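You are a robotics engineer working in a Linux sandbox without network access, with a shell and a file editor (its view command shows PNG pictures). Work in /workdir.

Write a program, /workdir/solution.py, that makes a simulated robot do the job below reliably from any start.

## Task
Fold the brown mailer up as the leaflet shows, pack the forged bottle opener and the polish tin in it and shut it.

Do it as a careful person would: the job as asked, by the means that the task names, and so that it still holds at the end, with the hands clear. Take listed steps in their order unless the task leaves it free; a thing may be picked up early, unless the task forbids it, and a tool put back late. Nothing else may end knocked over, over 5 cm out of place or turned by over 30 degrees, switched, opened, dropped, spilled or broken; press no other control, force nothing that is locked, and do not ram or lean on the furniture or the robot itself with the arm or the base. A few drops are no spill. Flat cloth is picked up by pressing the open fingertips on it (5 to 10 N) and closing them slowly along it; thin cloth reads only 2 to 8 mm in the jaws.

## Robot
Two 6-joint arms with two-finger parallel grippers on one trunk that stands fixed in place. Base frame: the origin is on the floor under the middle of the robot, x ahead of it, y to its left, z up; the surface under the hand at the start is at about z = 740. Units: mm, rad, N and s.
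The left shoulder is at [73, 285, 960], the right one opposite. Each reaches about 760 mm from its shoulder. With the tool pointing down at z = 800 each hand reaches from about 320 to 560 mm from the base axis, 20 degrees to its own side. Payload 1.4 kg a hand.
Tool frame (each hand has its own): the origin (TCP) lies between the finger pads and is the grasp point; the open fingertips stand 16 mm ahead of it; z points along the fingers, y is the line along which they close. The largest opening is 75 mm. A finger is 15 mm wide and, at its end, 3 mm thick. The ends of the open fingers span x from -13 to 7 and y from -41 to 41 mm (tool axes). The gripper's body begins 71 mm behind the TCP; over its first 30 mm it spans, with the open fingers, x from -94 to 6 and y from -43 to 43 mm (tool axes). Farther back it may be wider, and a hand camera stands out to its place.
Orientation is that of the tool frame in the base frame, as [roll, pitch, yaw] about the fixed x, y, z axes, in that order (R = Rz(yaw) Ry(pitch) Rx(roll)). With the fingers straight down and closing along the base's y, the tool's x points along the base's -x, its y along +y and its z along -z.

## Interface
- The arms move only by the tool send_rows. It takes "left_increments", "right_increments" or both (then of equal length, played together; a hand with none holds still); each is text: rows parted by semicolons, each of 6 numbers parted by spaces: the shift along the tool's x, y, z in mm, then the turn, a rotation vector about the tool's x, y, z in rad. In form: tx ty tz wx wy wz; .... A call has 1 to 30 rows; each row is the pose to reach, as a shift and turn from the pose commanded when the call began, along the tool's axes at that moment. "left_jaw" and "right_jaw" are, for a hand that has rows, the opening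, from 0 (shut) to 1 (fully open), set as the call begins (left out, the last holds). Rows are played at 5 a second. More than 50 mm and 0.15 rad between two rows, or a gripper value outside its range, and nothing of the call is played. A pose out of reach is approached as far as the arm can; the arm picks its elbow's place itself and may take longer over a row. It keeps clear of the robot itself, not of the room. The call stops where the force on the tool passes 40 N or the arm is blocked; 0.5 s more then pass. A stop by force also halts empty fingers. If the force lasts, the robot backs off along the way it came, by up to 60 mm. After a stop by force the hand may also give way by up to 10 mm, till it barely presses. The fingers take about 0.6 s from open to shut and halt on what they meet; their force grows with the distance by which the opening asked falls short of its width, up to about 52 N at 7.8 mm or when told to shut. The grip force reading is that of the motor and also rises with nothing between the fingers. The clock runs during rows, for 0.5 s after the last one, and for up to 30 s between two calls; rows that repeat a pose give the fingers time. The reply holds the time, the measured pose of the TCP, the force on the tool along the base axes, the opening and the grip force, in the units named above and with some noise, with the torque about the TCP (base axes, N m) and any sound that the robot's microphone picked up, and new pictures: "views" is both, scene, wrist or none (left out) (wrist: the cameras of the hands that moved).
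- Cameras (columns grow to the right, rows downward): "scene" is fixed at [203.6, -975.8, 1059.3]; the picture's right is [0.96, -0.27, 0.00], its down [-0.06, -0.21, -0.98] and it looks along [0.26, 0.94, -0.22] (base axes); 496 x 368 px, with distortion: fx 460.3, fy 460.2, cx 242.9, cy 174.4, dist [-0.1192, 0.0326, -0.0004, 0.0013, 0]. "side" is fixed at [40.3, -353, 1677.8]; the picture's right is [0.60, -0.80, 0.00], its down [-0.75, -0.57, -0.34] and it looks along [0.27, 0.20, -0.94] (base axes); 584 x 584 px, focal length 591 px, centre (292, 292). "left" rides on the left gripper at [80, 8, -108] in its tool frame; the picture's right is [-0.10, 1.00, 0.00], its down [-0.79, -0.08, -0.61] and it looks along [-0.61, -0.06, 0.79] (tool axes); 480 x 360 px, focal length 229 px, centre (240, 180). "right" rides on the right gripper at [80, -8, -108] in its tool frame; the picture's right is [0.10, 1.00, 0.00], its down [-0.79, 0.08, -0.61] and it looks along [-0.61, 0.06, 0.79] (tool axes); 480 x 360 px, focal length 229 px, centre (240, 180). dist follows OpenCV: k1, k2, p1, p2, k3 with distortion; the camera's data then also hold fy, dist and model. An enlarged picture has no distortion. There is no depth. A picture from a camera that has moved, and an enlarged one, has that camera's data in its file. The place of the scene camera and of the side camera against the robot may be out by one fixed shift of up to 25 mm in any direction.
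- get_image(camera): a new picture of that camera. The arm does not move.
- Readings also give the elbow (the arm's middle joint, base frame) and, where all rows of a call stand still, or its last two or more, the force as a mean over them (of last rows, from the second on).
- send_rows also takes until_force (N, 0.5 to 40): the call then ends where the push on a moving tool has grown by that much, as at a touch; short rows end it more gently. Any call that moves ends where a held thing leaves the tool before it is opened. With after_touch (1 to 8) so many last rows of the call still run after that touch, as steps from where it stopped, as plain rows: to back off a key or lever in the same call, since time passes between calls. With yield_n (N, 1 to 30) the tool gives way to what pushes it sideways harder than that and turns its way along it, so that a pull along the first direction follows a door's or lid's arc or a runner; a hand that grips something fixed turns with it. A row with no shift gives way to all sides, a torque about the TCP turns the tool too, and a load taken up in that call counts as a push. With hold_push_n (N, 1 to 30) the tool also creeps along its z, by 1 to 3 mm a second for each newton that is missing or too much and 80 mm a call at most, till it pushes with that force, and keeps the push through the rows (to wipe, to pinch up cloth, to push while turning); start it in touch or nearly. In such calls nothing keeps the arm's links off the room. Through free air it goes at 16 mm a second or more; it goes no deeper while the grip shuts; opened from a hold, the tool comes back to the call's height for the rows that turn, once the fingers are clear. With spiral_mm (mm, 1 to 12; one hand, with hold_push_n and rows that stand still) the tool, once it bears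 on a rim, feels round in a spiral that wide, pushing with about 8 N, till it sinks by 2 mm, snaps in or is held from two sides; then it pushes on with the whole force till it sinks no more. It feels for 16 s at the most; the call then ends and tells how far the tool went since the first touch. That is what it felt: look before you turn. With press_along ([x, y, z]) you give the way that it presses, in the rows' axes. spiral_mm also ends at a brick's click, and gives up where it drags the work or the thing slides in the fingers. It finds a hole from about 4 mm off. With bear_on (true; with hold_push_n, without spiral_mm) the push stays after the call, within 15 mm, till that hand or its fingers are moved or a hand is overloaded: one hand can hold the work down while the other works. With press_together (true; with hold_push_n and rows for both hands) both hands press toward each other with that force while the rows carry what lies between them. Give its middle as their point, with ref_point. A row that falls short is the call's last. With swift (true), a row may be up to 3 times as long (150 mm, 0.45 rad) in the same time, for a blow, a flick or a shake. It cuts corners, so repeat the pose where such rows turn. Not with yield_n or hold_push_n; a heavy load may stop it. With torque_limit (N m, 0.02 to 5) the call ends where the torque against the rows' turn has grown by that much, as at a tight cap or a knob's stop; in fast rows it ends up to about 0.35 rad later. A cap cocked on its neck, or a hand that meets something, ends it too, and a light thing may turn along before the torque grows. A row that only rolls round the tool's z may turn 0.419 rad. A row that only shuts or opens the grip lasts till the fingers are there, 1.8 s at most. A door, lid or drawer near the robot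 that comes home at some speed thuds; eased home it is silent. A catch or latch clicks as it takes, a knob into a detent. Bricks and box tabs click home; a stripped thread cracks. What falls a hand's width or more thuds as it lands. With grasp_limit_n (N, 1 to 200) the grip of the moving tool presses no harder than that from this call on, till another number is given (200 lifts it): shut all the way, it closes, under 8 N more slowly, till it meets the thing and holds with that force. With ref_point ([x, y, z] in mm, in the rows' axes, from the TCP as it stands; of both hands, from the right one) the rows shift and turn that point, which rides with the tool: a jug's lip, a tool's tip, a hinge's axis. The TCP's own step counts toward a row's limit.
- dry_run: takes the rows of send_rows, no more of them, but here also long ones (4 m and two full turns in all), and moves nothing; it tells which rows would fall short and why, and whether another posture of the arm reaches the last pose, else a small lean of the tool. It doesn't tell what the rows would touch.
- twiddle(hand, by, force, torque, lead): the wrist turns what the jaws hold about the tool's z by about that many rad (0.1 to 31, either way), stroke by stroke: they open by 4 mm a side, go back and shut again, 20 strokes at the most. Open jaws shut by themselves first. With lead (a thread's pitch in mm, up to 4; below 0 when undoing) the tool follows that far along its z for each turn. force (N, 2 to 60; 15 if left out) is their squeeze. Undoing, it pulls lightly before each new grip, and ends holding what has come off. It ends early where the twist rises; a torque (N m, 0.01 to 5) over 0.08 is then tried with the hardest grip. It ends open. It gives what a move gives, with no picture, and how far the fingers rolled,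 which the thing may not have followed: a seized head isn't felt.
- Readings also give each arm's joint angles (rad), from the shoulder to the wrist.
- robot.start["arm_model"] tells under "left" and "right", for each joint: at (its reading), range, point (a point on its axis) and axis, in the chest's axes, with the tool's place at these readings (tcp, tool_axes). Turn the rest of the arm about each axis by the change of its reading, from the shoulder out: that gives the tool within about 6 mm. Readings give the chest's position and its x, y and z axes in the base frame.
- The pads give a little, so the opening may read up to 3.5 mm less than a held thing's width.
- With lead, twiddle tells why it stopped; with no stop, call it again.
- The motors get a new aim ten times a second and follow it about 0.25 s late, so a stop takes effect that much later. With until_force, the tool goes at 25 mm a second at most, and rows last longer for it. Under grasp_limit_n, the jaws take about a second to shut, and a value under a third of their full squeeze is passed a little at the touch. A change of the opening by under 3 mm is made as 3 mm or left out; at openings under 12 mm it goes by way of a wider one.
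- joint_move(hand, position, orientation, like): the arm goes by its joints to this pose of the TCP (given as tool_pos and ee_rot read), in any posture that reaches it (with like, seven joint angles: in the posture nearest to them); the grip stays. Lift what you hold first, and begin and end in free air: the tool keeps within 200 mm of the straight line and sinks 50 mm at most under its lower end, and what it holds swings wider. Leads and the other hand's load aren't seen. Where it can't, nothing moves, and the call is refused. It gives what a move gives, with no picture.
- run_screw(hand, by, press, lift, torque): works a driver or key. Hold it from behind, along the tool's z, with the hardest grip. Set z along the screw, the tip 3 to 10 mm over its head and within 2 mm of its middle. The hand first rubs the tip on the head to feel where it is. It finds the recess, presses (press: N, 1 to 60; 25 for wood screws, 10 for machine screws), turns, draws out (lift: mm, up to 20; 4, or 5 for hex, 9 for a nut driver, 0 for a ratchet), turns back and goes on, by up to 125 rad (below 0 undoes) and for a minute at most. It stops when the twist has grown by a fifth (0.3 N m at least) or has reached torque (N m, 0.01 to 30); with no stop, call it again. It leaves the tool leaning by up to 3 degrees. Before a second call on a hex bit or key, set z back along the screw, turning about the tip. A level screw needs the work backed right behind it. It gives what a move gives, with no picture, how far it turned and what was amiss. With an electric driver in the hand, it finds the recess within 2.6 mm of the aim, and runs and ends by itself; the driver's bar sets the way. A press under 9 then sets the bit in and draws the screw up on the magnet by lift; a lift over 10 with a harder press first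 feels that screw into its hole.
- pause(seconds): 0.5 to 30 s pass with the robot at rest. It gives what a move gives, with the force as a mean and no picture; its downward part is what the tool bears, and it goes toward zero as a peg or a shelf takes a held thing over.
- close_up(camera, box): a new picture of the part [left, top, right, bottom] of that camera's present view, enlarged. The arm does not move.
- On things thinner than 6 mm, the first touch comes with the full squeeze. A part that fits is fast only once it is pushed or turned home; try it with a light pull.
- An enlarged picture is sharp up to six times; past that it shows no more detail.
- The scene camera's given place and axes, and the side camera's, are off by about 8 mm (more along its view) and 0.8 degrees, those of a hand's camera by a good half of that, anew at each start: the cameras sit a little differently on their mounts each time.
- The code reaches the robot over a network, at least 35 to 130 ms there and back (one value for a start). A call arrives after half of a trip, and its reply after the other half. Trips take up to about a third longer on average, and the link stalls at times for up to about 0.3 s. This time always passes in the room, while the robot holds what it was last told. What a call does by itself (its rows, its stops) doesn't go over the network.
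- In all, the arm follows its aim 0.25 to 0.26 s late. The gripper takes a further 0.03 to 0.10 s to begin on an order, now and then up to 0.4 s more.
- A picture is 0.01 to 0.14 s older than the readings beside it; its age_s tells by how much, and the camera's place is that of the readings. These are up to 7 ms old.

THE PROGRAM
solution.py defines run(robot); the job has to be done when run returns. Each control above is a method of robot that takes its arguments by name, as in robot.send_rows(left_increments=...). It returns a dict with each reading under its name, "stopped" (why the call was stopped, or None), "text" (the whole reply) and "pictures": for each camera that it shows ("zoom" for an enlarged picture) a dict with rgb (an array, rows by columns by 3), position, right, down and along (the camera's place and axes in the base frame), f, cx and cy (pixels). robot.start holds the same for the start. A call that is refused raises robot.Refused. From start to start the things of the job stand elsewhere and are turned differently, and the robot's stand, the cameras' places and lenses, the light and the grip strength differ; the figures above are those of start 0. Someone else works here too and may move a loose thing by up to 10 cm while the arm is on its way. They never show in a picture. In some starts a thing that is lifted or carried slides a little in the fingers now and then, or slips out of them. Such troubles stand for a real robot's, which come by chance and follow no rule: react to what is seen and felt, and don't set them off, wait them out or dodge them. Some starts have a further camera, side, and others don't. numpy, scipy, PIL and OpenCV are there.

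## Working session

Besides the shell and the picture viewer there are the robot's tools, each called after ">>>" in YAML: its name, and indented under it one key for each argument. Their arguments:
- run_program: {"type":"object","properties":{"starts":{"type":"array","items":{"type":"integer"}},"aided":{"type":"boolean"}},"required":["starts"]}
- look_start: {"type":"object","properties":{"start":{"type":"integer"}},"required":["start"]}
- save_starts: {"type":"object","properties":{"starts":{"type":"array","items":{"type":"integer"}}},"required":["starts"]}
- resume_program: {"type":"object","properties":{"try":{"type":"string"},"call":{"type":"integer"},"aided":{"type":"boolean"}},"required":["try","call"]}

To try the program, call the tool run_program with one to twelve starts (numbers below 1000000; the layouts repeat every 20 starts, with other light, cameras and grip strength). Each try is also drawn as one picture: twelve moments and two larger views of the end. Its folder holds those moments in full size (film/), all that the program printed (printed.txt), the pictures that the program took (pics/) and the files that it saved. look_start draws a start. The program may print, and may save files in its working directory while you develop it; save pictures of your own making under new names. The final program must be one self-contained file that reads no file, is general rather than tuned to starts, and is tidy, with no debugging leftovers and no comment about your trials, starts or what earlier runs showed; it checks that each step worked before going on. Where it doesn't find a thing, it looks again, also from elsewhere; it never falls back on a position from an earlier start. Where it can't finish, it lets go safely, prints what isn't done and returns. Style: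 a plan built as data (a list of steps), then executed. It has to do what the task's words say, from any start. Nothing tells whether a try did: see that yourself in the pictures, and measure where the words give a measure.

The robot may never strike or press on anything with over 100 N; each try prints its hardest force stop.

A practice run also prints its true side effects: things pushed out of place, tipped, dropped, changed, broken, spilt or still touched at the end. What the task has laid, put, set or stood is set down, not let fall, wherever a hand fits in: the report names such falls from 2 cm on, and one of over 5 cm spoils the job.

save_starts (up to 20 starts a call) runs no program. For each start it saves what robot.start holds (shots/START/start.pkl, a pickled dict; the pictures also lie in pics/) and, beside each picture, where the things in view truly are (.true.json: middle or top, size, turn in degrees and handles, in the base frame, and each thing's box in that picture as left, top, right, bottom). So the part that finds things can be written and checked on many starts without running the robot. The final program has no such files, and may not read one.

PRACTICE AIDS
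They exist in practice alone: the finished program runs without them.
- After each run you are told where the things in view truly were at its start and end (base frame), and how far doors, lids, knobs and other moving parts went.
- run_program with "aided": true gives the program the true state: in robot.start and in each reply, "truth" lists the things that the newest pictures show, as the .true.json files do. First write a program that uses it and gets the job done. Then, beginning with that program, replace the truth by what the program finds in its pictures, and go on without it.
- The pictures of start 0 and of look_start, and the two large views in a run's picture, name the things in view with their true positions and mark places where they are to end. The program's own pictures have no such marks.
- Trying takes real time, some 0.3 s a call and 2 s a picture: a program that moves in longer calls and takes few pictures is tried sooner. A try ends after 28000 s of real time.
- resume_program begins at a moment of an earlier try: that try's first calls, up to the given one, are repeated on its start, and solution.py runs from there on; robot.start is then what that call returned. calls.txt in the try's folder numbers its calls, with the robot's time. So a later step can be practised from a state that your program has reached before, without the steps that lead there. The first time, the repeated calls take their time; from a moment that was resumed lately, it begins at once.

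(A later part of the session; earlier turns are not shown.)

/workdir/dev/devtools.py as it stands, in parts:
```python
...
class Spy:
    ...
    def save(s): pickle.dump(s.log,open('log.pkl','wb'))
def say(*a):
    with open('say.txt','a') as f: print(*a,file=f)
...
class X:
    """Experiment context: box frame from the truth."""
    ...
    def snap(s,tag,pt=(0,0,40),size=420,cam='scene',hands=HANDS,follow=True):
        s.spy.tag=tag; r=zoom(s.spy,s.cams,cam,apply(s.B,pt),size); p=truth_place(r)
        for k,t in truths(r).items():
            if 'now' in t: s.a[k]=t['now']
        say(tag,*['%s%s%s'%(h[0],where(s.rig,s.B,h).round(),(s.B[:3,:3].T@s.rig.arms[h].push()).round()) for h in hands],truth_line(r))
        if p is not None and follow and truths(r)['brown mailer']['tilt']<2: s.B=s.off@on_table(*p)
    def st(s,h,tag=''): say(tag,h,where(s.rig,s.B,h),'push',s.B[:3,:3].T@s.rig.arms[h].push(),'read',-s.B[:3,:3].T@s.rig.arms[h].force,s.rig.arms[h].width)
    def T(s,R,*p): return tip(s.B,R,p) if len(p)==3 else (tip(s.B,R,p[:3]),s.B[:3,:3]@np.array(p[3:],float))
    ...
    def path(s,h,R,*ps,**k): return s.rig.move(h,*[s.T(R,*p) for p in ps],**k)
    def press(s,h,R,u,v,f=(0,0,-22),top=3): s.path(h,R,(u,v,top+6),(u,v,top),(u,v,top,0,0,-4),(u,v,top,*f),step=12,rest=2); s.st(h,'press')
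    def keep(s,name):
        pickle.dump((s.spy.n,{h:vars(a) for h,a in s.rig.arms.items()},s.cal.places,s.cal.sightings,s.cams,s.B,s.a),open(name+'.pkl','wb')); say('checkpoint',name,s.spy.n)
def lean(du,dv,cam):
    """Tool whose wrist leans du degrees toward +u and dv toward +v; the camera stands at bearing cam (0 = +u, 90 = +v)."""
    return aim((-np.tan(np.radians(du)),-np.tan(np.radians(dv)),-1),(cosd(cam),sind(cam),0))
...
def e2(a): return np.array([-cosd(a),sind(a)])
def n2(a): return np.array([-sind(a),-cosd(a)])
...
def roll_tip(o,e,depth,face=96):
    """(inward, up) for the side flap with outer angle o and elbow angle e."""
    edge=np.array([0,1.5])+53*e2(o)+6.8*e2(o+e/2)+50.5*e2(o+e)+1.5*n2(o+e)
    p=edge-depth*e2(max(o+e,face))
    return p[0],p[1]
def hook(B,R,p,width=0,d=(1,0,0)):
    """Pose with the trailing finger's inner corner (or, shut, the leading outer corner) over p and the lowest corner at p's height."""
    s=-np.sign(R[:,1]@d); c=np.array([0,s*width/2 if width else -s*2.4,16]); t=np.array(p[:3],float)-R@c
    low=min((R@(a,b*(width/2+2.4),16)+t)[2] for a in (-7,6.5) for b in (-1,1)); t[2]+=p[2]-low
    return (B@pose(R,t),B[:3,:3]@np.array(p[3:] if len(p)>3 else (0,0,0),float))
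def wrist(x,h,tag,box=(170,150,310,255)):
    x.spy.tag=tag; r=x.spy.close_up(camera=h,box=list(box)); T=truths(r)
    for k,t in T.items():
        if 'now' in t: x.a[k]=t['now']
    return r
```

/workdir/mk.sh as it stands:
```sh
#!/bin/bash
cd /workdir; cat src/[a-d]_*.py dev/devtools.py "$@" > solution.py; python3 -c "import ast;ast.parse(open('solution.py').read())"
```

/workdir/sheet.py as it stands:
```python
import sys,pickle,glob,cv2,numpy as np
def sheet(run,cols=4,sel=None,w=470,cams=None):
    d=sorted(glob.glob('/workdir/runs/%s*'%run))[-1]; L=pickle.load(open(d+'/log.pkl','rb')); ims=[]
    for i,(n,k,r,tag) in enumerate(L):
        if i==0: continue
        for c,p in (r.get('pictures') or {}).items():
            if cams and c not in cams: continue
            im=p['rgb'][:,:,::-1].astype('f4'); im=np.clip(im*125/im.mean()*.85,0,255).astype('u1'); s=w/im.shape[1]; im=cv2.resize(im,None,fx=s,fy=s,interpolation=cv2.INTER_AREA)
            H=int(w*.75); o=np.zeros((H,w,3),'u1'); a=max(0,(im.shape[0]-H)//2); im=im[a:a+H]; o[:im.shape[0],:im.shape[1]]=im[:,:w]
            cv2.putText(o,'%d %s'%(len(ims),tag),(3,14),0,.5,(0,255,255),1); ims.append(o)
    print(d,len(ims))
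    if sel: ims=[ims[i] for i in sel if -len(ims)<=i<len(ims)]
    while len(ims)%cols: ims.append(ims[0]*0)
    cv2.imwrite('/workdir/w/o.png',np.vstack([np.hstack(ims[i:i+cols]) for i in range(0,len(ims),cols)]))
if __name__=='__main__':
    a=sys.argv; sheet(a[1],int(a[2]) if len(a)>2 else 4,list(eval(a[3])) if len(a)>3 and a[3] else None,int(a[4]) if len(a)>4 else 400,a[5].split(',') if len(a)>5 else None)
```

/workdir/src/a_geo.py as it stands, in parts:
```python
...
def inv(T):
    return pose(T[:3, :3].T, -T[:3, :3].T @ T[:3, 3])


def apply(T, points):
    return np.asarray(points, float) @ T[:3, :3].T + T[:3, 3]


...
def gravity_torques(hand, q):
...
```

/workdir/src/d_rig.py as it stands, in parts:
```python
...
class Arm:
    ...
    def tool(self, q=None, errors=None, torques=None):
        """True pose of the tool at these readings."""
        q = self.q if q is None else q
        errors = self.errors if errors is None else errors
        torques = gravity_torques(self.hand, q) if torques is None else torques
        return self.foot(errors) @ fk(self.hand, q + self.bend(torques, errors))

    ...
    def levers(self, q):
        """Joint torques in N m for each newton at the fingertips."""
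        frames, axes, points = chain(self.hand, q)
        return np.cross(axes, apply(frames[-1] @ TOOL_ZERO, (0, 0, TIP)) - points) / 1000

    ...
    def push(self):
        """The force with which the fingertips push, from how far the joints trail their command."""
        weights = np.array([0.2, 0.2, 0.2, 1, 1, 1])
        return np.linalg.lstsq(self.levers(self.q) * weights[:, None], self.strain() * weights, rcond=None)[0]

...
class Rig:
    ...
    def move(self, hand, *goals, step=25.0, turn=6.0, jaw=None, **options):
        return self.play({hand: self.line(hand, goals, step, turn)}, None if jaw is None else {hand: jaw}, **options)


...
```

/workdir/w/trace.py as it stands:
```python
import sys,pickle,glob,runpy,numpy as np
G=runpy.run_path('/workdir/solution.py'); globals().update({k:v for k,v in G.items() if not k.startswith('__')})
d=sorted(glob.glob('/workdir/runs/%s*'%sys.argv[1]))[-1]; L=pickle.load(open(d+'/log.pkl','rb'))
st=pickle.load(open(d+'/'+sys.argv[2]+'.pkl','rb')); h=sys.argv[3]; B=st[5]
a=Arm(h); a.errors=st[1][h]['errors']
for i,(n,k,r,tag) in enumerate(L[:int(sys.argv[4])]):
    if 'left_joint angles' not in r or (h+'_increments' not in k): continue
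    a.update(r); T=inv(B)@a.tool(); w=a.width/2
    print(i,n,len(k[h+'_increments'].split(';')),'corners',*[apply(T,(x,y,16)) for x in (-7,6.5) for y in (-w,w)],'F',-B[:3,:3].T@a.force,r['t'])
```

View /workdir/w/o.png

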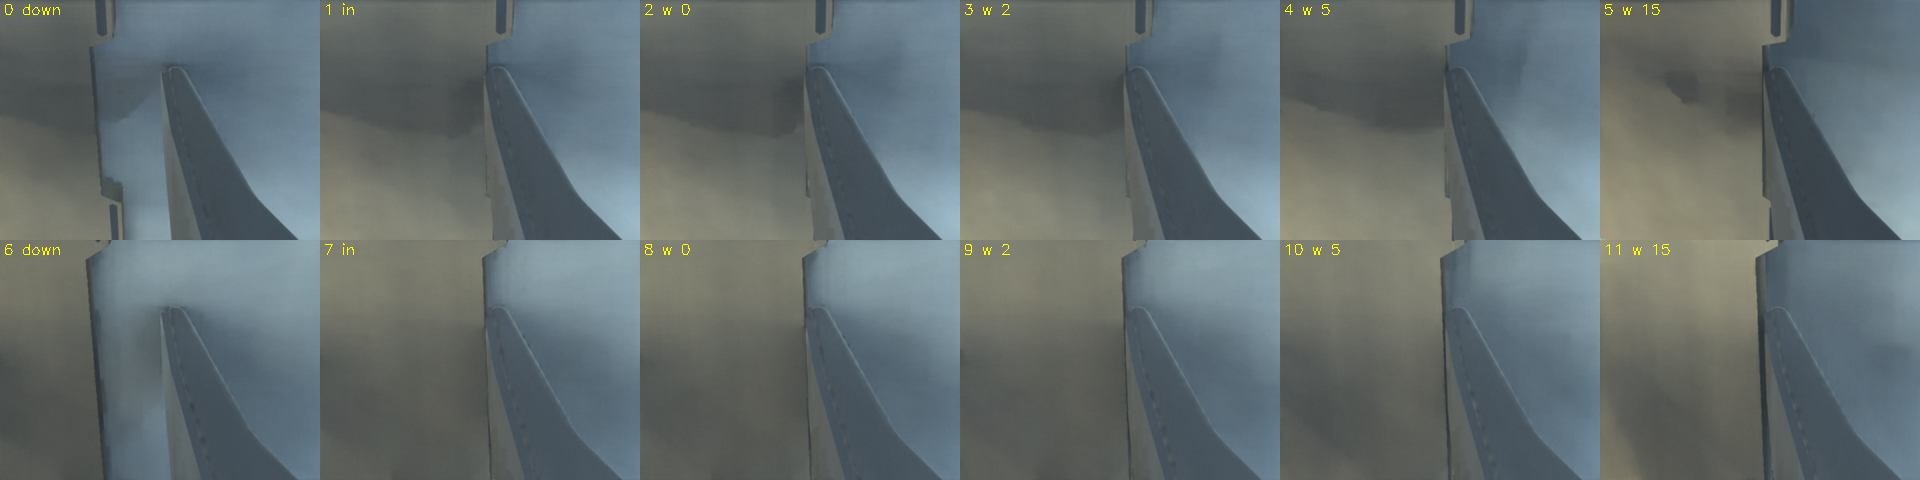

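```bash
cd /workdir; cat >> dev/devtools.py <<'E'
def corner(x,h,d=(1,0,0)):
    a=x.rig.arms[h]; T=inv(x.B)@a.tool(torques=gravity_torques(h,a.q)-a.levers(a.q)@a.push())
    c=[apply(T,(i,j*a.width/2,16)) for i in (-7,6.5) for j in (-1,1)]; return min(c,key=lambda p:p[2]+.3*p@d),x.B[:3,:3].T@a.push()
E
cat > dev/x19.py <<'E'
def run(robot):
    x=X(robot,'/workdir/runs/036_start4/held.pkl'); rig=x.rig
    try:
        RH=lean(40,20,-60); W=30
        def M(*ps,**k): return rig.move('left',*[hook(x.B,R,p,W) for p in ps],**k)
        def A(): return ' '.join('%.1f'%x.a.get('left '+k,0) for k in ('outer wall','wall top','inner wall'))
        def Q(o,e,f,fw=0,depth=3,dy=0,face=90):
            i,w=roll_tip(o,e,depth,face); return (-98.2+i-dy,0,max(w,0),f,0,fw)
        for n,(lu,lv,P,D) in enumerate([(lu,lv,P,D) for P,D in ((6,2),(9,2)) for lv in (0,-25) for lu in (-4,-12,-22,-32)]):
            R=lean(lu,lv,270)
            M((-215,0,30),jaw=W,rest=0); M((-214,0,5),(-214,0,0,0,0,-D),step=12,rest=2)
            ok=M((-208,0,0,2,0,-D/2),(-208,0,0,P,0,-D/2),step=3,rest=2); c=corner(x,'left')
            if ok: M((-208,0,2,P,0,0),(-207.5,0,7,P,0,1),Q(3,12,P,1),Q(8,22,P-1,1),step=6)
            x.snap('',hands=[]); say('==>',(lu,lv,P,D),*c,'->',*corner(x,'left'),A())
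            M((-222,0,30),(-222,0,40),(-195,0,40),(-195,0,3,0,0,-3),(-195,0,20),rest=0)
            if not ok: x.press('right',RH,10,5,(-2,0,-24))
    finally: x.keep('end'); x.spy.save()
E
./mk.sh dev/x19.py
```

```text
(no output)
```

>>> resume_program:
  try: "036_start4"
  call: 14
  aided: true

```text
start 4: the program ran to its end; ended at 192 s after 96 calls; force stops 0; side effects: wares box is still touched; picture: runs/037_start4/film.png
truly, at the start (base frame, mm): brown mailer middle [350.0, -43.0, 741.0], turned -95.0 degrees; forged bottle opener middle [582.0, -356.0, 750.0], turned -98.0 degrees; brown mailer inside top [354.0, -43.0, 743.0], turned -95.0 degrees; polish tin middle [524.0, 154.0, 750.0], turned -44.0 degrees; brown mailer left inner wall middle [365.0, 141.0, 741.0], turned to 0.0 degrees (shut 90.0, open 0.0); brown mailer right inner wall middle [335.0, -227.0, 741.0], turned to 0.0 degrees (shut 90.0, open 0.0); brown mailer left wall top middle [362.0, 111.0, 741.0], turned to 0.0 degrees (shut 90.0, open 0.0); brown mailer right wall top middle [337.0, -197.0, 741.0], turned to 0.0 degrees (shut 90.0, open 0.0); brown mailer left front ear middle [278.0, 83.0, 741.0], turned to -0.0 degrees (shut 90.0, open 0.0); brown mailer left outer wall middle [360.0, 82.0, 741.0], turned to -0.0 degrees (shut 90.0, open 0.0); brown mailer right front ear middle [259.0, -156.0, 741.0], turned to -0.0 degrees (shut 90.0, open 0.0); brown mailer right outer wall middle [340.0, -168.0, 741.0], turned to -0.0 degrees (shut 90.0, open 0.0); brown mailer left back ear middle [441.0, 70.0, 741.0], turned to 0.0 degrees (shut 90.0, open 0.0)
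truly, at the end (base frame, mm): brown mailer middle [348.0, -43.0, 741.0], turned -95.0 degrees; forged bottle opener middle [582.0, -356.0, 750.0], turned -98.0 degrees; brown mailer inside top [352.0, -43.0, 743.0], turned -95.0 degrees; polish tin middle [524.0, 154.0, 750.0], turned -44.0 degrees; brown mailer left inner wall middle [363.0, 141.0, 742.0], turned to -0.1 degrees (shut 90.0, open 0.0); brown mailer left wall top middle [361.0, 112.0, 742.0], turned to -0.2 degrees (shut 90.0, open 0.0); brown mailer back wall middle [431.0, -50.0, 742.0], turned to 0.1 degrees (shut 90.0, open 0.0); brown mailer left outer wall middle [358.0, 82.0, 742.0], turned to 0.2 degrees (shut 90.0, open 0.0); brown mailer front wall middle [266.0, -36.0, 742.0], turned to 0.2 degrees (shut 90.0, open 0.0); brown mailer right outer wall middle [338.0, -167.0, 742.0], turned to 0.5 degrees (shut 90.0, open 0.0); brown mailer left front ear middle [277.0, 83.0, 742.0], turned to 0.1 degrees (shut 90.0, open 0.0); brown mailer left back ear middle [439.0, 70.0, 742.0], turned to 0.0 degrees (shut 90.0, open 0.0); brown mailer right back ear middle [420.0, -169.0, 742.0], turned to 0.0 degrees (shut 90.0, open 0.0); brown mailer right wall top middle [335.0, -197.0, 742.0], turned to -0.0 degrees (shut 90.0, open 0.0); brown mailer right front ear middle [257.0, -155.0, 742.0], turned to 0.0 degrees (shut 90.0, open 0.0); brown mailer lid middle [512.0, -56.0, 742.0], turned to -0.1 degrees (shut 90.0, open 0.0)
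truly, parts that move: brown mailer left inner wall turns from 90 (shut) to 0 (open) degrees: 0 at the start, -0.7 to 14 on the way, -0.1 at the end; brown mailer right inner wall turns from 90 (shut) to 0 (open) degrees: 0 at the start, 0 to 0 on the way, 0 at the end; brown mailer left wall top turns from 90 (shut) to 0 (open) degrees: 0 at the start, -0.7 to 14.3 on the way, -0.2 at the end; brown mailer right wall top turns from 90 (shut) to 0 (open) degrees: 0 at the start, 0 to 0 on the way, -0 at the end; brown mailer left front ear turns from 90 (shut) to 0 (open) degrees: -0 at the start, -0 to 0.1 on the way, 0.1 at the end; brown mailer left outer wall turns from 90 (shut) to 0 (open) degrees: -0 at the start, -0 to 9.6 on the way, 0.2 at the end; brown mailer right front ear turns from 90 (shut) to 0 (open) degrees: -0 at the start, -0 to -0 on the way, 0 at the end; brown mailer right outer wall turns from 90 (shut) to 0 (open) degrees: -0 at the start, -0 to 0.6 on the way, 0.5 at the end
```

```bash
cd /workdir; grep -v '^ \[' runs/037*/say.txt; grep '^ \[' runs/037*/say.txt | tail -1
```

```text
==> (-4, 0, 6, 2) [-207.2    6.4    0.2] [ 5.7  0.3 -1. ] -> [-189.3    7.8   34.5] [ 1.5  0.3 -1. ] 0.2 -0.1 -0.1
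==> (-12, 0, 6, 2) [-207.4    5.9   -0.8] [5.1 0.2 1. ] -> [-188.2    7.5   34.8] [0.5 0.3 1.2] 0.5 -0.2 -0.1
==> (-22, 0, 6, 2) [-206.7    5.1    0.6] [5.1 0.6 0. ] -> [-201.6    5.5   32.9] [5.  0.6 0.6] 9.6 8.5 7.7
==> (-32, 0, 6, 2) [-207.3    5.7    0.7] [5.  0.3 0.1] -> [-190.9    5.5   37.8] [-0.4 -0.   1.5] 0.4 1.1 1.2
==> (-4, -25, 6, 2) [-207.4   -9.7    0.7] [ 6.6  2.5 -6.8] -> [-186.4   -3.1   34.1] [ 0.2 -0.7  2.3] 0.0 0.0 0.2
==> (-12, -25, 6, 2) [-207.4   -9.4   -0.4] [ 6.   1.  -1.6] -> [-186.8   -5.    35.3] [-0.2 -0.4  2.7] 0.1 -0.1 0.0
==> (-22, -25, 6, 2) [-207.4   -9.7   -0.1] [ 6.5  1.  -2.2] -> [-188.3   -4.1   37.3] [-0.6 -1.1  2.8] 0.0 0.3 0.5
==> (-32, -25, 6, 2) [-207.   -10.2   -0.3] [ 6.   0.8 -0.5] -> [-189.9   -6.3   36.9] [-2.6 -1.6  4.9] 0.2 0.2 0.3
==> (-4, 0, 9, 2) [-207.3   -7.     1.9] [ 9.1  0.  -3.3] -> [-201.2    5.6   32.6] [7.8 0.2 0.2] 6.6 11.4 10.8
==> (-12, 0, 9, 2) [-207.4    4.9   -0.3] [8.3 0.5 0.3] -> [-200.7    3.7   32.8] [7.6 0.8 0.7] 5.7 13.4 12.8
==> (-22, 0, 9, 2) [-207.6    3.5   -0.5] [7.9 0.8 1. ] -> [-199.5    3.9   33.2] [6.9 0.6 1.5] 4.5 14.3 14.0
==> (-32, 0, 9, 2) [-207.3    4.6   -0.1] [7.5 0.8 1. ] -> [-184.     5.5   41.4] [-0.3  0.2  1.5] 0.1 0.6 0.8
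==> (-4, -25, 9, 2) [-208.1  -11.6   -1.2] [ 9.1  1.6 -2.3] -> [-200.7  -11.1   31.2] [ 7.9  1.9 -1.3] 4.8 13.1 12.7
==> (-12, -25, 9, 2) [-207.   -11.8   -0.7] [ 9.3  1.6 -3. ] -> [-201.8  -13.7   28.8] [7.1 0.8 3.5] 4.3 12.7 12.4
==> (-22, -25, 9, 2) [-207.3  -12.1   -0.3] [10.3  2.  -3.3] -> [-180.2   -6.9   40.4] [-0.1 -0.4  1.7] 0.3 0.1 0.2
==> (-32, -25, 9, 2) [-206.8  -11.2   -0.4] [ 9.   1.  -0.6] -> [-181.5   -9.1   43. ] [-0.4 -0.3  1. ] 0.2 -0.2 -0.1
checkpoint end 110
 [348.0, -43.0, 741.0] yaw -95 tilt 0 | 
```

```bash
cd /workdir; cat > dev/x20.py <<'E'
def run(robot):
    x=X(robot,'/workdir/runs/036_start4/held.pkl'); rig=x.rig
    try:
        RH=lean(40,20,-60); W=30; R=lean(-6,0,270); P=14; D=2
        x.path('right',RH,(10,5,3,-4,0,-24))
        def M(*ps,**k): rig.move('left',*[hook(x.B,R,p,W) for p in ps],**k)
        def S(t): x.snap(t,(-100,0,40),200,hands=['left']); wrist(x,'left',t,(150,90,330,225))
        def Q(o,e,f,fw=0,depth=3,dy=0,face=90):
            i,w=roll_tip(o,e,depth,face); return (-98.2+i-dy,0,max(w,0),f,0,fw)
        M((-215,0,30),jaw=W); M((-214,0,5),(-214,0,0,0,0,-D),step=12,rest=2)
        M((-208,0,0,2,0,-1),(-208,0,0,P,0,-1),step=3,rest=2)
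        M((-208,0,2,P,0,0),(-207.5,0,7,P,0,0),Q(1,16,P),Q(2,30,P-1),Q(4,44,P-3),step=6); S('lift 1'); M(Q(12,55,6),Q(25,60,3),Q(38,60,2),step=8); S('lifted')
        M((-195,0,75),(-220,0,60),step=12,rest=1); S('let go')
        x.keep('flap')
        R=lean(0,-25,270)
        def L(W,*ps,**k):
            for i in range(2):
                if x.path('left',R,*[(p[0]-W/2,0,p[1]-3,*((p[2],0,p[3]) if len(p)>2 else (0,0,0))) for p in ps],jaw=W,**k): break
        def Q(o,e,r=33):
            p=np.array([-98.2,1.5])+53*e2(o)+6.8*e2(o+e/2)+r*e2(o+e)+1.5*n2(o+e); return tuple(p)
        W=50
        L(W,(-175,90),(-225,90),step=25); L(W,(-222,30),step=20)
        L(W,(-200,33),(-185,54,1,0),(-165,72,1,0),(-140,86,2,0),(-112,93,2,0),step=8); S('upright')
        L(W,(*Q(80,45),2,-1),(*Q(84,65),2,-2),(*Q(86,88),1,-3),(*Q(87,110),1,-4),step=8); S('110')
        x.keep('over')
        for e in (122,138,154):
            u,w=Q(89,e); W=u+100; L(W,(u,w,3,-4),step=8); S('%d'%e)
        u,w=Q(90,175); x.path('left',R,(-95,0,w-3,3,0,-2),jaw=0,rest=8,grasp_limit_n=30); x.st('left'); S('pinched')
        x.keep('pinched')
        x.path('left',R,(-95,0,w-3),jaw=25,rest=6); S('opened')
    finally: x.keep('end'); x.spy.save()
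E
./mk.sh dev/x20.py
```

```text
(no output)
```

>>> resume_program:
  try: "036_start4"
  call: 14
  aided: true

```text
start 4: the program ran to its end; ended at 76 s after 36 calls; force stops 0; side effects: wares box is still touched; picture: runs/038_start4/film.png
truly, at the start (base frame, mm): brown mailer middle [350.0, -43.0, 741.0], turned -95.0 degrees; forged bottle opener middle [582.0, -356.0, 750.0], turned -98.0 degrees; brown mailer inside top [354.0, -43.0, 743.0], turned -95.0 degrees; polish tin middle [524.0, 154.0, 750.0], turned -44.0 degrees; brown mailer left inner wall middle [365.0, 141.0, 741.0], turned to 0.0 degrees (shut 90.0, open 0.0); brown mailer right inner wall middle [335.0, -227.0, 741.0], turned to 0.0 degrees (shut 90.0, open 0.0); brown mailer left wall top middle [362.0, 111.0, 741.0], turned to 0.0 degrees (shut 90.0, open 0.0); brown mailer right wall top middle [337.0, -197.0, 741.0], turned to 0.0 degrees (shut 90.0, open 0.0); brown mailer left front ear middle [278.0, 83.0, 741.0], turned to -0.0 degrees (shut 90.0, open 0.0); brown mailer left outer wall middle [360.0, 82.0, 741.0], turned to -0.0 degrees (shut 90.0, open 0.0); brown mailer right front ear middle [259.0, -156.0, 741.0], turned to -0.0 degrees (shut 90.0, open 0.0); brown mailer right outer wall middle [340.0, -168.0, 741.0], turned to -0.0 degrees (shut 90.0, open 0.0); brown mailer left back ear middle [441.0, 70.0, 741.0], turned to 0.0 degrees (shut 90.0, open 0.0)
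truly, at the end (base frame, mm): brown mailer middle [349.0, -43.0, 741.0], turned -95.0 degrees; forged bottle opener middle [582.0, -356.0, 750.0], turned -98.0 degrees; brown mailer inside top [353.0, -43.0, 743.0], turned -95.0 degrees; polish tin middle [524.0, 154.0, 750.0], turned -44.0 degrees; brown mailer left outer wall middle [360.0, 82.0, 742.0], turned to 1.0 degrees (shut 90.0, open 0.0); brown mailer left wall top middle [362.0, 112.0, 742.0], turned to -1.1 degrees (shut 90.0, open 0.0); brown mailer back wall middle [432.0, -49.0, 742.0], turned to 0.0 degrees (shut 90.0, open 0.0); brown mailer left front ear middle [278.0, 83.0, 742.0], turned to 0.0 degrees (shut 90.0, open 0.0); brown mailer front wall middle [267.0, -36.0, 742.0], turned to 0.1 degrees (shut 90.0, open 0.0); brown mailer left inner wall middle [364.0, 141.0, 742.0], turned to -0.5 degrees (shut 90.0, open 0.0); brown mailer left back ear middle [441.0, 70.0, 742.0], turned to 0.0 degrees (shut 90.0, open 0.0); brown mailer right outer wall middle [339.0, -167.0, 742.0], turned to 0.1 degrees (shut 90.0, open 0.0); brown mailer right back ear middle [421.0, -168.0, 742.0], turned to 0.0 degrees (shut 90.0, open 0.0); brown mailer right wall top middle [337.0, -197.0, 742.0], turned to -0.0 degrees (shut 90.0, open 0.0); brown mailer right front ear middle [258.0, -155.0, 742.0], turned to 0.0 degrees (shut 90.0, open 0.0); brown mailer lid middle [513.0, -56.0, 742.0], turned to 0.0 degrees (shut 90.0, open 0.0)
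truly, parts that move: brown mailer left inner wall turns from 90 (shut) to 0 (open) degrees: 0 at the start, -0.5 to 0 on the way, -0.5 at the end; brown mailer right inner wall turns from 90 (shut) to 0 (open) degrees: 0 at the start, 0 to 0 on the way, -0 at the end; brown mailer left wall top turns from 90 (shut) to 0 (open) degrees: 0 at the start, -1.1 to 0 on the way, -1.1 at the end; brown mailer right wall top turns from 90 (shut) to 0 (open) degrees: 0 at the start, 0 to 0 on the way, -0 at the end; brown mailer left front ear turns from 90 (shut) to 0 (open) degrees: -0 at the start, -0 to -0 on the way, 0 at the end; brown mailer left outer wall turns from 90 (shut) to 0 (open) degrees: -0 at the start, -0 to 1 on the way, 1 at the end; brown mailer right front ear turns from 90 (shut) to 0 (open) degrees: -0 at the start, -0 to -0 on the way, 0 at the end; brown mailer right outer wall turns from 90 (shut) to 0 (open) degrees: -0 at the start, -0 to 0.1 on the way, 0.1 at the end
```

```bash
cd /workdir; cat runs/038*/say.txt; python3 sheet.py 038 9 '[0,2,6,8,10,12,14,16,18,1,3,7,9,11,13,15,17,19]' 220
```

```text
lift 1 l[-145.    4.   49.][0. 0. 2.] [350.0, -43.0, 741.0] yaw -95 tilt 0 | Louter 1, Lwall top -1
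lifted l[-115.    1.   91.][-0. -0. -0.] [350.0, -43.0, 741.0] yaw -95 tilt 0 | Louter 1, Lwall top -1
let go l[-204.   -2.   61.][-1.  0.  1.] [350.0, -43.0, 741.0] yaw -95 tilt 0 | Louter 1, Lwall top -1
checkpoint flap 27
upright l[-128.    2.   95.][-1. -0. -0.] [350.0, -43.0, 741.0] yaw -95 tilt 0 | Louter 1, Lwall top -1
110 l[-89.  -5.  49.][ 1.  1. -4.] [349.0, -43.0, 741.0] yaw -95 tilt 0 | Louter 1, Lwall top -1
checkpoint over 35
122 l[-74.  -4.  42.][ 1.  1. -4.] [349.0, -43.0, 741.0] yaw -95 tilt 0 | Louter 1, Lwall top -1
138 l[-76.  -3.  33.][ 0.  0. -2.] [349.0, -43.0, 741.0] yaw -95 tilt 0 | Louter 1, Lwall top -1
154 l[-81.  -4.  26.][ 1.  1. -2.] [349.0, -43.0, 741.0] yaw -95 tilt 0 | Louter 1, Lwall top -1
 left [-83.5  -0.5  24.2] push [ 0.6  1.2 -3.3] read [-0.3 -0.1 -0. ] 0.0
pinched l[-83.  -0.  24.][ 1.  1. -3.] [349.0, -43.0, 741.0] yaw -95 tilt 0 | Louter 1, Lwall top -1
checkpoint pinched 47
opened l[-95.  -0.  22.][-0. -0.  0.] [349.0, -43.0, 741.0] yaw -95 tilt 0 | Louter 1, Lwall top -1
checkpoint end 50
/workdir/runs/038_start4 20
```

View /workdir/w/o.png

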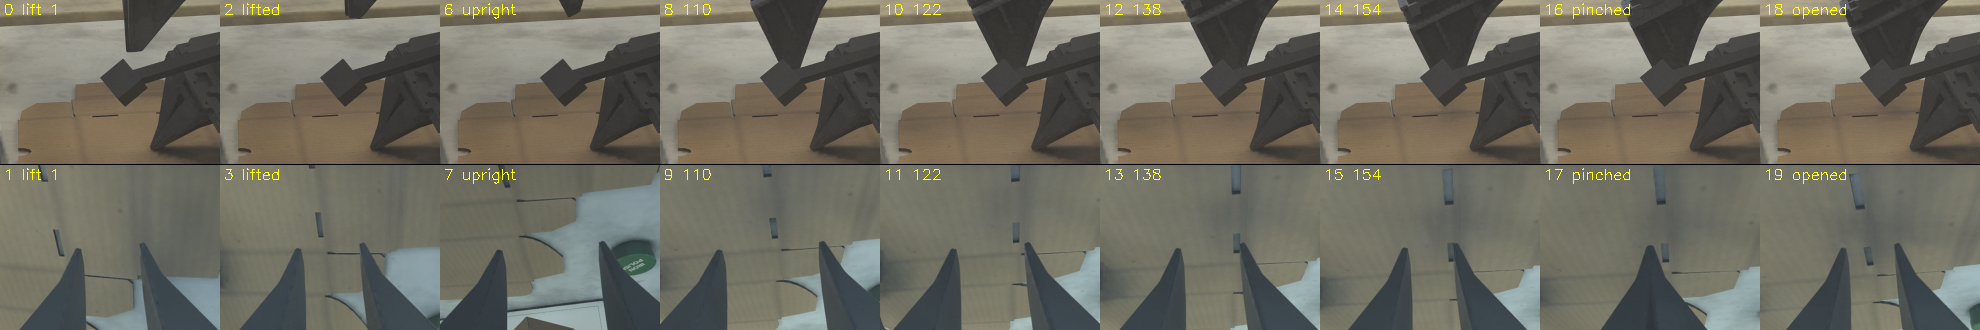

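```bash
cd /workdir; cat > dev/x21.py <<'E'
def run(robot):
    x=X(robot,'/workdir/runs/036_start4/held.pkl'); rig=x.rig
    try:
        RH=lean(40,20,-60); W=30; R=lean(-6,0,270); P=14; D=2; box=(228,137,300,191)
        x.path('right',RH,(10,5,3,-4,0,-24))
        def M(*ps,**k): rig.move('left',*[hook(x.B,R,p,W) for p in ps],**k)
        def A():
            o,r,i=[x.a.get('left '+k,0) for k in ('outer wall','wall top','inner wall')]
            return np.array([o,r,i]),np.array([-98.2,1.5])+53*e2(o)+6.8*e2(o+r)+50.5*e2(o+r+i)+1.5*n2(o+r+i)
        def Q(o,e,f,fw=0,depth=3,dy=0,face=90):
            i,w=roll_tip(o,e,depth,face); return (-98.2+i-dy,0,max(w,0),f,0,fw)
        G=[(-208,0,2,P,0,0),(-207.5,0,7,P,0,0),Q(1,16,P),Q(1.5,23,P-.5),Q(2,30,P-1),Q(3,37,P-2),Q(4,44,P-3)]
        for n in range(1,8):
            M((-215,0,30),jaw=W); M((-214,0,5),(-214,0,0,0,0,-D),step=12,rest=2)
            M((-208,0,0,2,0,-1),(-208,0,0,P,0,-1),step=3,rest=2); c=corner(x,'left')
            M(*G[:n],step=6); wrist(x,'left',str(n),box); say(n,np.round(G[n-1][:3]),*c,'->',*corner(x,'left'),*A())
            M((-222,0,G[n-1][2]),(-222,0,40),(-195,0,40),(-195,0,3,0,0,-3),(-195,0,20),rest=0)
    finally: x.keep('end'); x.spy.save()
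E
./mk.sh dev/x21.py
```

```text
(no output)
```

>>> resume_program:
  try: "036_start4"
  call: 14
  aided: true

```text
start 4: the program ran to its end; ended at 109 s after 43 calls; force stops 0; side effects: wares box is still touched; picture: runs/039_start4/film.png
truly, at the start (base frame, mm): brown mailer middle [350.0, -43.0, 741.0], turned -95.0 degrees; forged bottle opener middle [582.0, -356.0, 750.0], turned -98.0 degrees; brown mailer inside top [354.0, -43.0, 743.0], turned -95.0 degrees; polish tin middle [524.0, 154.0, 750.0], turned -44.0 degrees; brown mailer left inner wall middle [365.0, 141.0, 741.0], turned to 0.0 degrees (shut 90.0, open 0.0); brown mailer right inner wall middle [335.0, -227.0, 741.0], turned to 0.0 degrees (shut 90.0, open 0.0); brown mailer left wall top middle [362.0, 111.0, 741.0], turned to 0.0 degrees (shut 90.0, open 0.0); brown mailer right wall top middle [337.0, -197.0, 741.0], turned to 0.0 degrees (shut 90.0, open 0.0); brown mailer left front ear middle [278.0, 83.0, 741.0], turned to -0.0 degrees (shut 90.0, open 0.0); brown mailer left outer wall middle [360.0, 82.0, 741.0], turned to -0.0 degrees (shut 90.0, open 0.0); brown mailer right front ear middle [259.0, -156.0, 741.0], turned to -0.0 degrees (shut 90.0, open 0.0); brown mailer right outer wall middle [340.0, -168.0, 741.0], turned to -0.0 degrees (shut 90.0, open 0.0); brown mailer left back ear middle [441.0, 70.0, 741.0], turned to 0.0 degrees (shut 90.0, open 0.0)
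truly, at the end (base frame, mm): brown mailer middle [349.0, -43.0, 741.0], turned -95.0 degrees; forged bottle opener middle [582.0, -356.0, 750.0], turned -98.0 degrees; brown mailer inside top [353.0, -43.0, 743.0], turned -95.0 degrees; polish tin middle [524.0, 154.0, 750.0], turned -44.0 degrees; brown mailer left inner wall middle [364.0, 140.0, 751.0], turned to 16.3 degrees (shut 90.0, open 0.0); brown mailer left wall top middle [362.0, 112.0, 743.0], turned to -1.6 degrees (shut 90.0, open 0.0); brown mailer left outer wall middle [359.0, 82.0, 742.0], turned to 1.7 degrees (shut 90.0, open 0.0); brown mailer back wall middle [432.0, -50.0, 741.0], turned to 0.0 degrees (shut 90.0, open 0.0); brown mailer front wall middle [266.0, -36.0, 742.0], turned to 0.0 degrees (shut 90.0, open 0.0); brown mailer right outer wall middle [339.0, -167.0, 742.0], turned to 0.0 degrees (shut 90.0, open 0.0); brown mailer left back ear middle [440.0, 70.0, 742.0], turned to 0.0 degrees (shut 90.0, open 0.0); brown mailer left front ear middle [277.0, 83.0, 742.0], turned to 0.0 degrees (shut 90.0, open 0.0); brown mailer right back ear middle [421.0, -169.0, 742.0], turned to 0.0 degrees (shut 90.0, open 0.0); brown mailer right wall top middle [336.0, -197.0, 742.0], turned to -0.0 degrees (shut 90.0, open 0.0); brown mailer right front ear middle [258.0, -155.0, 742.0], turned to 0.0 degrees (shut 90.0, open 0.0); brown mailer lid middle [513.0, -56.0, 742.0], turned to -0.0 degrees (shut 90.0, open 0.0)
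truly, parts that move: brown mailer left inner wall turns from 90 (shut) to 0 (open) degrees: 0 at the start, -0.2 to 47.8 on the way, 16.3 at the end; brown mailer right inner wall turns from 90 (shut) to 0 (open) degrees: 0 at the start, 0 to 0 on the way, 0 at the end; brown mailer left wall top turns from 90 (shut) to 0 (open) degrees: 0 at the start, -4.5 to 14.9 on the way, -1.6 at the end; brown mailer right wall top turns from 90 (shut) to 0 (open) degrees: 0 at the start, 0 to 0 on the way, -0 at the end; brown mailer left front ear turns from 90 (shut) to 0 (open) degrees: -0 at the start, -0 to -0 on the way, 0 at the end; brown mailer left outer wall turns from 90 (shut) to 0 (open) degrees: -0 at the start, -0 to 17.9 on the way, 1.7 at the end; brown mailer right front ear turns from 90 (shut) to 0 (open) degrees: -0 at the start, -0 to -0 on the way, 0 at the end; brown mailer right outer wall turns from 90 (shut) to 0 (open) degrees: -0 at the start, -0 to -0 on the way, 0 at the end
```

```bash
cd /workdir; cat runs/039*/say.txt; python3 sheet.py 039 7 '' 280
```

```text
1 [-208    0    2] [-207.5    3.3    0.8] [13.9  0.5 -1.6] -> [-208.1    3.6    2.8] [14.1  0.5 -0.8] [ 1.2  0.2 -0. ] [-208.5    2.5]
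2 [-208.    0.    7.] [-207.9    3.6    1.7] [14.4  0.5 -3. ] -> [-208.     3.7    7.5] [14.1  0.4 -0.5] [3.2 1.2 0.8] [-208.3    8.1]
3 [-207.    0.   14.] [-208.5    5.4    0.7] [14.2  0.2 -1.7] -> [-206.2    4.7   14.9] [14.   0.3 -1.1] [-0.   8.1  8.4] [-206.8   15.4]
4 [-204.    0.   21.] [-208.4    4.6    1.4] [14.4  0.3 -2.6] -> [-203.6    3.2   22.6] [13.6  0.7 -1.9] [ 0.  13.2 13.5] [-203.6   24.4]
5 [-201.    0.   28.] [-208.     2.7   -0.9] [13.5  0.8  0.6] -> [-200.2    2.2   28.3] [12.6  1.  -0.3] [-0.  14.9 17.9] [-201.    29.3]
6 [-197.    0.   35.] [-207.4   -7.5    0.8] [13.8 -0.1 -1.7] -> [-175.3    5.8   40.3] [ 6.   0.6 -3.2] [ 5.2 13.9 47.8] [-178.6   54.4]
7 [-192.    0.   42.] [-207.6    3.5    2.8] [14.6  0.7 -4.5] -> [-162.8    5.6   46.9] [ 2.1  0.9 -1.2] [17.9 10.7 45.8] [-169.6   69.3]
checkpoint end 57
/workdir/runs/039_start4 7
```

View /workdir/w/o.png

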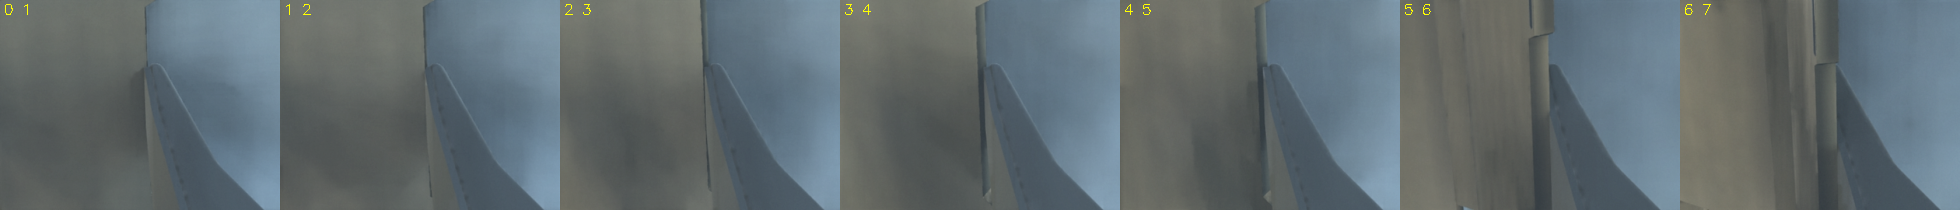

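```bash
cd /workdir; python3 w/trace.py 038 flap left 6; python3 w/trace.py 039 end left 6; python3 - <<'E'
import pickle,glob,numpy as np
for r,i in (('038',5),('039',41)):
    L=pickle.load(open(glob.glob('/workdir/runs/%s*'%r)[0]+'/log.pkl','rb'))
    print(L[i][1]['left_increments'].replace(';','\n')); print(L[i][2]['text'][:300])
E
```

```text
2 send_rows 6 corners [-183.3    7.1   33.6] [-213.7    7.1   30.4] [-183.4   -6.4   33.6] [-213.7   -6.4   30.4] F [ 0.4  3.8 -1.2] 44.7
3 send_rows 6 corners [-184.4    8.5    2.9] [-214.7    8.8   -0.2] [-184.5   -5.     2.9] [-214.8   -4.7   -0.2] F [-0.1  0.3 -1.5] 46.5
4 send_rows 8 corners [-170.7    6.1    5.3] [-201.9    6.4    1.4] [-170.8   -7.4    5.3] [-202.    -7.1    1.4] F [12.3 -1.  -0.5] 48.6
5 send_rows 11 corners [-129.6   12.7   53. ] [-159.2   12.5   45.4] [-129.5   -0.8   53. ] [-159.    -1.    45.4] F [ 0.2 -1.2  0.6] 51.4
2 send_rows 6 corners [-183.6    5.8   33.6] [-213.9    5.7   30.4] [-183.5   -7.7   33.6] [-213.9   -7.8   30.4] F [ 0.4  3.8 -1.2] 44.7
3 send_rows 6 corners [-184.6    7.3    2.9] [-214.9    7.4   -0.2] [-184.6   -6.2    2.9] [-214.9   -6.1   -0.2] F [-0.1  0.3 -1.5] 46.5
4 send_rows 8 corners [-170.5    5.7    5.6] [-202.     5.8    1.6] [-170.6   -7.8    5.6] [-202.    -7.7    1.7] F [13.  -0.6 -0.2] 48.7
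5 send_rows 2 corners [-171.3    6.1    7.7] [-202.4    6.1    3.8] [-171.3   -7.4    7.8] [-202.5   -7.4    3.8] F [11.2 -4.2  1. ] 49.6
0.122 -1.400 -2.541 0.00290 0.00096 -0.00043
 0.316 -3.504 -7.140 0.00292 0.00100 -0.00038
 0.455 -5.026 -10.250 0.00293 0.00103 -0.00034
 0.595 -6.548 -13.359 0.00295 0.00106 -0.00030
 0.859 -8.808 -17.222 -0.00158 0.00064 0.00025
 1.129 -11.063 -21.087 -0.00612 0.00024 0.00078
 1.404 -13.313 -24.954 -0.01067 -0.00015 0.00130
 1.774 -15.799 -28.371 -0.01978 -0.00093 0.00229
 2.160 -18.271 -31.799 -0.02891 -0.00165 0.00326
 2.560 -20.730 -35.238 -0.03806 -0.00231 0.00420
 2.560 -20.730 -35.238 -0.03806 -0.00231 0.00420
t: 51.4
left_tool_pos: [364.9, 102.2, 808.8]
left_ee_rot: [-2.859, -0.031, -3.135]
left_contact_force: [1.2, 0.1, -0.6]
left_moment: [0.07, -0.02, -0.01]
left_width: 30.5
left_finger_force: 0.0
left_joint angles: [0.403, 0.592, 0.0, 1.801, 0.661, 1.3, 0.426]
left_elbow: [214.2, 234.0, 1179.0]
right_
0.122 -1.400 -2.541 0.00290 0.00096 -0.00043
 0.316 -3.504 -7.140 0.00292 0.00100 -0.00038
 0.455 -5.026 -10.250 0.00293 0.00103 -0.00034
 0.595 -6.548 -13.359 0.00295 0.00106 -0.00030
 0.784 -8.062 -16.400 -0.00047 0.00075 0.00008
 0.975 -9.574 -19.442 -0.00389 0.00045 0.00046
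 1.188 -11.445 -22.198 -0.00727 0.00014 0.00089
 1.404 -13.313 -24.954 -0.01067 -0.00015 0.00130
 1.672 -15.023 -27.727 -0.01752 -0.00074 0.00203
 1.949 -16.726 -30.506 -0.02438 -0.00129 0.00274
 2.250 -18.732 -32.869 -0.03121 -0.00182 0.00347
 2.560 -20.730 -35.238 -0.03806 -0.00231 0.00420
 2.560 -20.730 -35.238 -0.03806 -0.00231 0.00420
t: 107.0
left_tool_pos: [361.0, 105.0, 809.8]
left_ee_rot: [-2.871, -0.04, 3.141]
left_contact_force: [-2.9, 3.2, -0.3]
left_moment: [-0.02, -0.06, 0.04]
left_width: 30.7
left_finger_force: 1.3
left_joint angles: [0.405, 0.585, 0.0, 1.805, 0.681, 1.307, 0.419]
left_elbow: [212.1, 235.1, 1180.2]
righ
```

```bash
cd /workdir; cat > dev/x22.py <<'E'
def run(robot):
    x=X(robot,'/workdir/runs/036_start4/held.pkl'); rig=x.rig
    try:
        RH=lean(40,20,-60); W=30
        x.path('right',RH,(10,5,3,-4,0,-24))
        def M(*ps,**k): return rig.move('left',*[hook(x.B,R,p,W) for p in ps],**k)
        def Q(o,e,f,fw=0,depth=3,dy=0,face=90):
            i,w=roll_tip(o,e,depth,face); return (-98.2+i-dy,0,max(w,0),f,0,fw)
        for n,(lu,lv,P,D) in enumerate([(lu,lv,P,D) for P,D in ((14,6),(11,6),(14,3)) for lv in (0,-20,10) for lu in (-6,0,-12)]):
            R=lean(lu,lv,270)
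            M((-215,0,30),jaw=W,rest=0); M((-213,0,5),(-213,0,0,0,0,-2),step=12,rest=2)
            ok=M((-208,0,0,3,0,-1),(-208,0,0,4,0,-D),(-208,0,-1,P,0,-D),step=3,rest=2); c=corner(x,'left')
            if ok: M((-208,0,2,P,0,0),(-207.5,0,7,P,0,0),Q(1,16,P),Q(1.5,26,P-.5),step=6)
            e=corner(x,'left'); say('==>',(lu,lv,P,D),*c,'->',*e,'ok' if e[1][0]>P/2 else 'FAIL')
            M((-222,0,25),(-222,0,40),(-195,0,40),(-195,0,3,0,0,-3),(-195,0,20),rest=0)
            if n%3==2: x.snap('',hands=[])
            if not ok: x.press('right',RH,10,5,(-4,0,-24))
    finally: x.keep('end'); x.spy.save()
E
./mk.sh dev/x22.py
```

```text
(no output)
```

>>> resume_program:
  try: "036_start4"
  call: 14
  aided: true

```text
start 4: the program ran to its end; ended at 297 s after 145 calls; force stops 1, the hardest at 40 N; side effects: wares box is still touched; picture: runs/040_start4/film.png
truly, at the start (base frame, mm): brown mailer middle [350.0, -43.0, 741.0], turned -95.0 degrees; forged bottle opener middle [582.0, -356.0, 750.0], turned -98.0 degrees; brown mailer inside top [354.0, -43.0, 743.0], turned -95.0 degrees; polish tin middle [524.0, 154.0, 750.0], turned -44.0 degrees; brown mailer left inner wall middle [365.0, 141.0, 741.0], turned to 0.0 degrees (shut 90.0, open 0.0); brown mailer right inner wall middle [335.0, -227.0, 741.0], turned to 0.0 degrees (shut 90.0, open 0.0); brown mailer left wall top middle [362.0, 111.0, 741.0], turned to 0.0 degrees (shut 90.0, open 0.0); brown mailer right wall top middle [337.0, -197.0, 741.0], turned to 0.0 degrees (shut 90.0, open 0.0); brown mailer left front ear middle [278.0, 83.0, 741.0], turned to -0.0 degrees (shut 90.0, open 0.0); brown mailer left outer wall middle [360.0, 82.0, 741.0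], turned to -0.0 degrees (shut 90.0, open 0.0); brown mailer right front ear middle [259.0, -156.0, 741.0], turned to -0.0 degrees (shut 90.0, open 0.0); brown mailer right outer wall middle [340.0, -168.0, 741.0], turned to -0.0 degrees (shut 90.0, open 0.0); brown mailer left back ear middle [441.0, 70.0, 741.0], turned to 0.0 degrees (shut 90.0, open 0.0)
truly, at the end (base frame, mm): brown mailer middle [307.0, -198.0, 741.0], turned -106.0 degrees; forged bottle opener middle [582.0, -356.0, 750.0], turned -98.0 degrees; brown mailer inside top [311.0, -199.0, 743.0], turned -106.0 degrees; polish tin middle [524.0, 154.0, 750.0], turned -44.0 degrees; brown mailer left inner wall middle [357.0, -20.0, 742.0], turned to 0.2 degrees (shut 90.0, open 0.0); brown mailer left wall top middle [349.0, -49.0, 742.0], turned to -0.2 degrees (shut 90.0, open 0.0); brown mailer left outer wall middle [341.0, -77.0, 742.0], turned to 0.0 degrees (shut 90.0, open 0.0); brown mailer back wall middle [387.0, -220.0, 742.0], turned to 0.0 degrees (shut 90.0, open 0.0); brown mailer front wall middle [227.0, -175.0, 742.0], turned to 0.2 degrees (shut 90.0, open 0.0); brown mailer left back ear middle [418.0, -105.0, 742.0], turned to 0.3 degrees (shut 90.0, open 0.0); brown mailer left front ear middle [261.0, -60.0, 742.0], turned to 0.2 degrees (shut 90.0, open 0.0); brown mailer right outer wall middle [273.0, -318.0, 742.0], turned to 0.2 degrees (shut 90.0, open 0.0); brown mailer right back ear middle [353.0, -335.0, 742.0], turned to 0.0 degrees (shut 90.0, open 0.0); brown mailer right front ear middle [196.0, -290.0, 742.0], turned to 0.2 degrees (shut 90.0, open 0.0); brown mailer lid middle [465.0, -243.0, 742.0], turned to -0.0 degrees (shut 90.0, open 0.0); brown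 mailer right wall top middle [265.0, -347.0, 742.0], turned to -0.0 degrees (shut 90.0, open 0.0)
truly, parts that move: brown mailer left inner wall turns from 90 (shut) to 0 (open) degrees: 0 at the start, -0.1 to 13.9 on the way, 0.2 at the end; brown mailer right inner wall turns from 90 (shut) to 0 (open) degrees: 0 at the start, 0 to 0 on the way, 0 at the end; brown mailer left wall top turns from 90 (shut) to 0 (open) degrees: 0 at the start, -0.2 to 13.5 on the way, -0.2 at the end; brown mailer right wall top turns from 90 (shut) to 0 (open) degrees: 0 at the start, 0 to 0 on the way, -0 at the end; brown mailer left front ear turns from 90 (shut) to 0 (open) degrees: -0 at the start, -0 to 0.2 on the way, 0.2 at the end; brown mailer left outer wall turns from 90 (shut) to 0 (open) degrees: -0 at the start, -0 to 6.7 on the way, 0 at the end; brown mailer right front ear turns from 90 (shut) to 0 (open) degrees: -0 at the start, -0 to 0.3 on the way, 0.2 at the end; brown mailer right outer wall turns from 90 (shut) to 0 (open) degrees: -0 at the start, -0 to 0.4 on the way, 0.2 at the end
```

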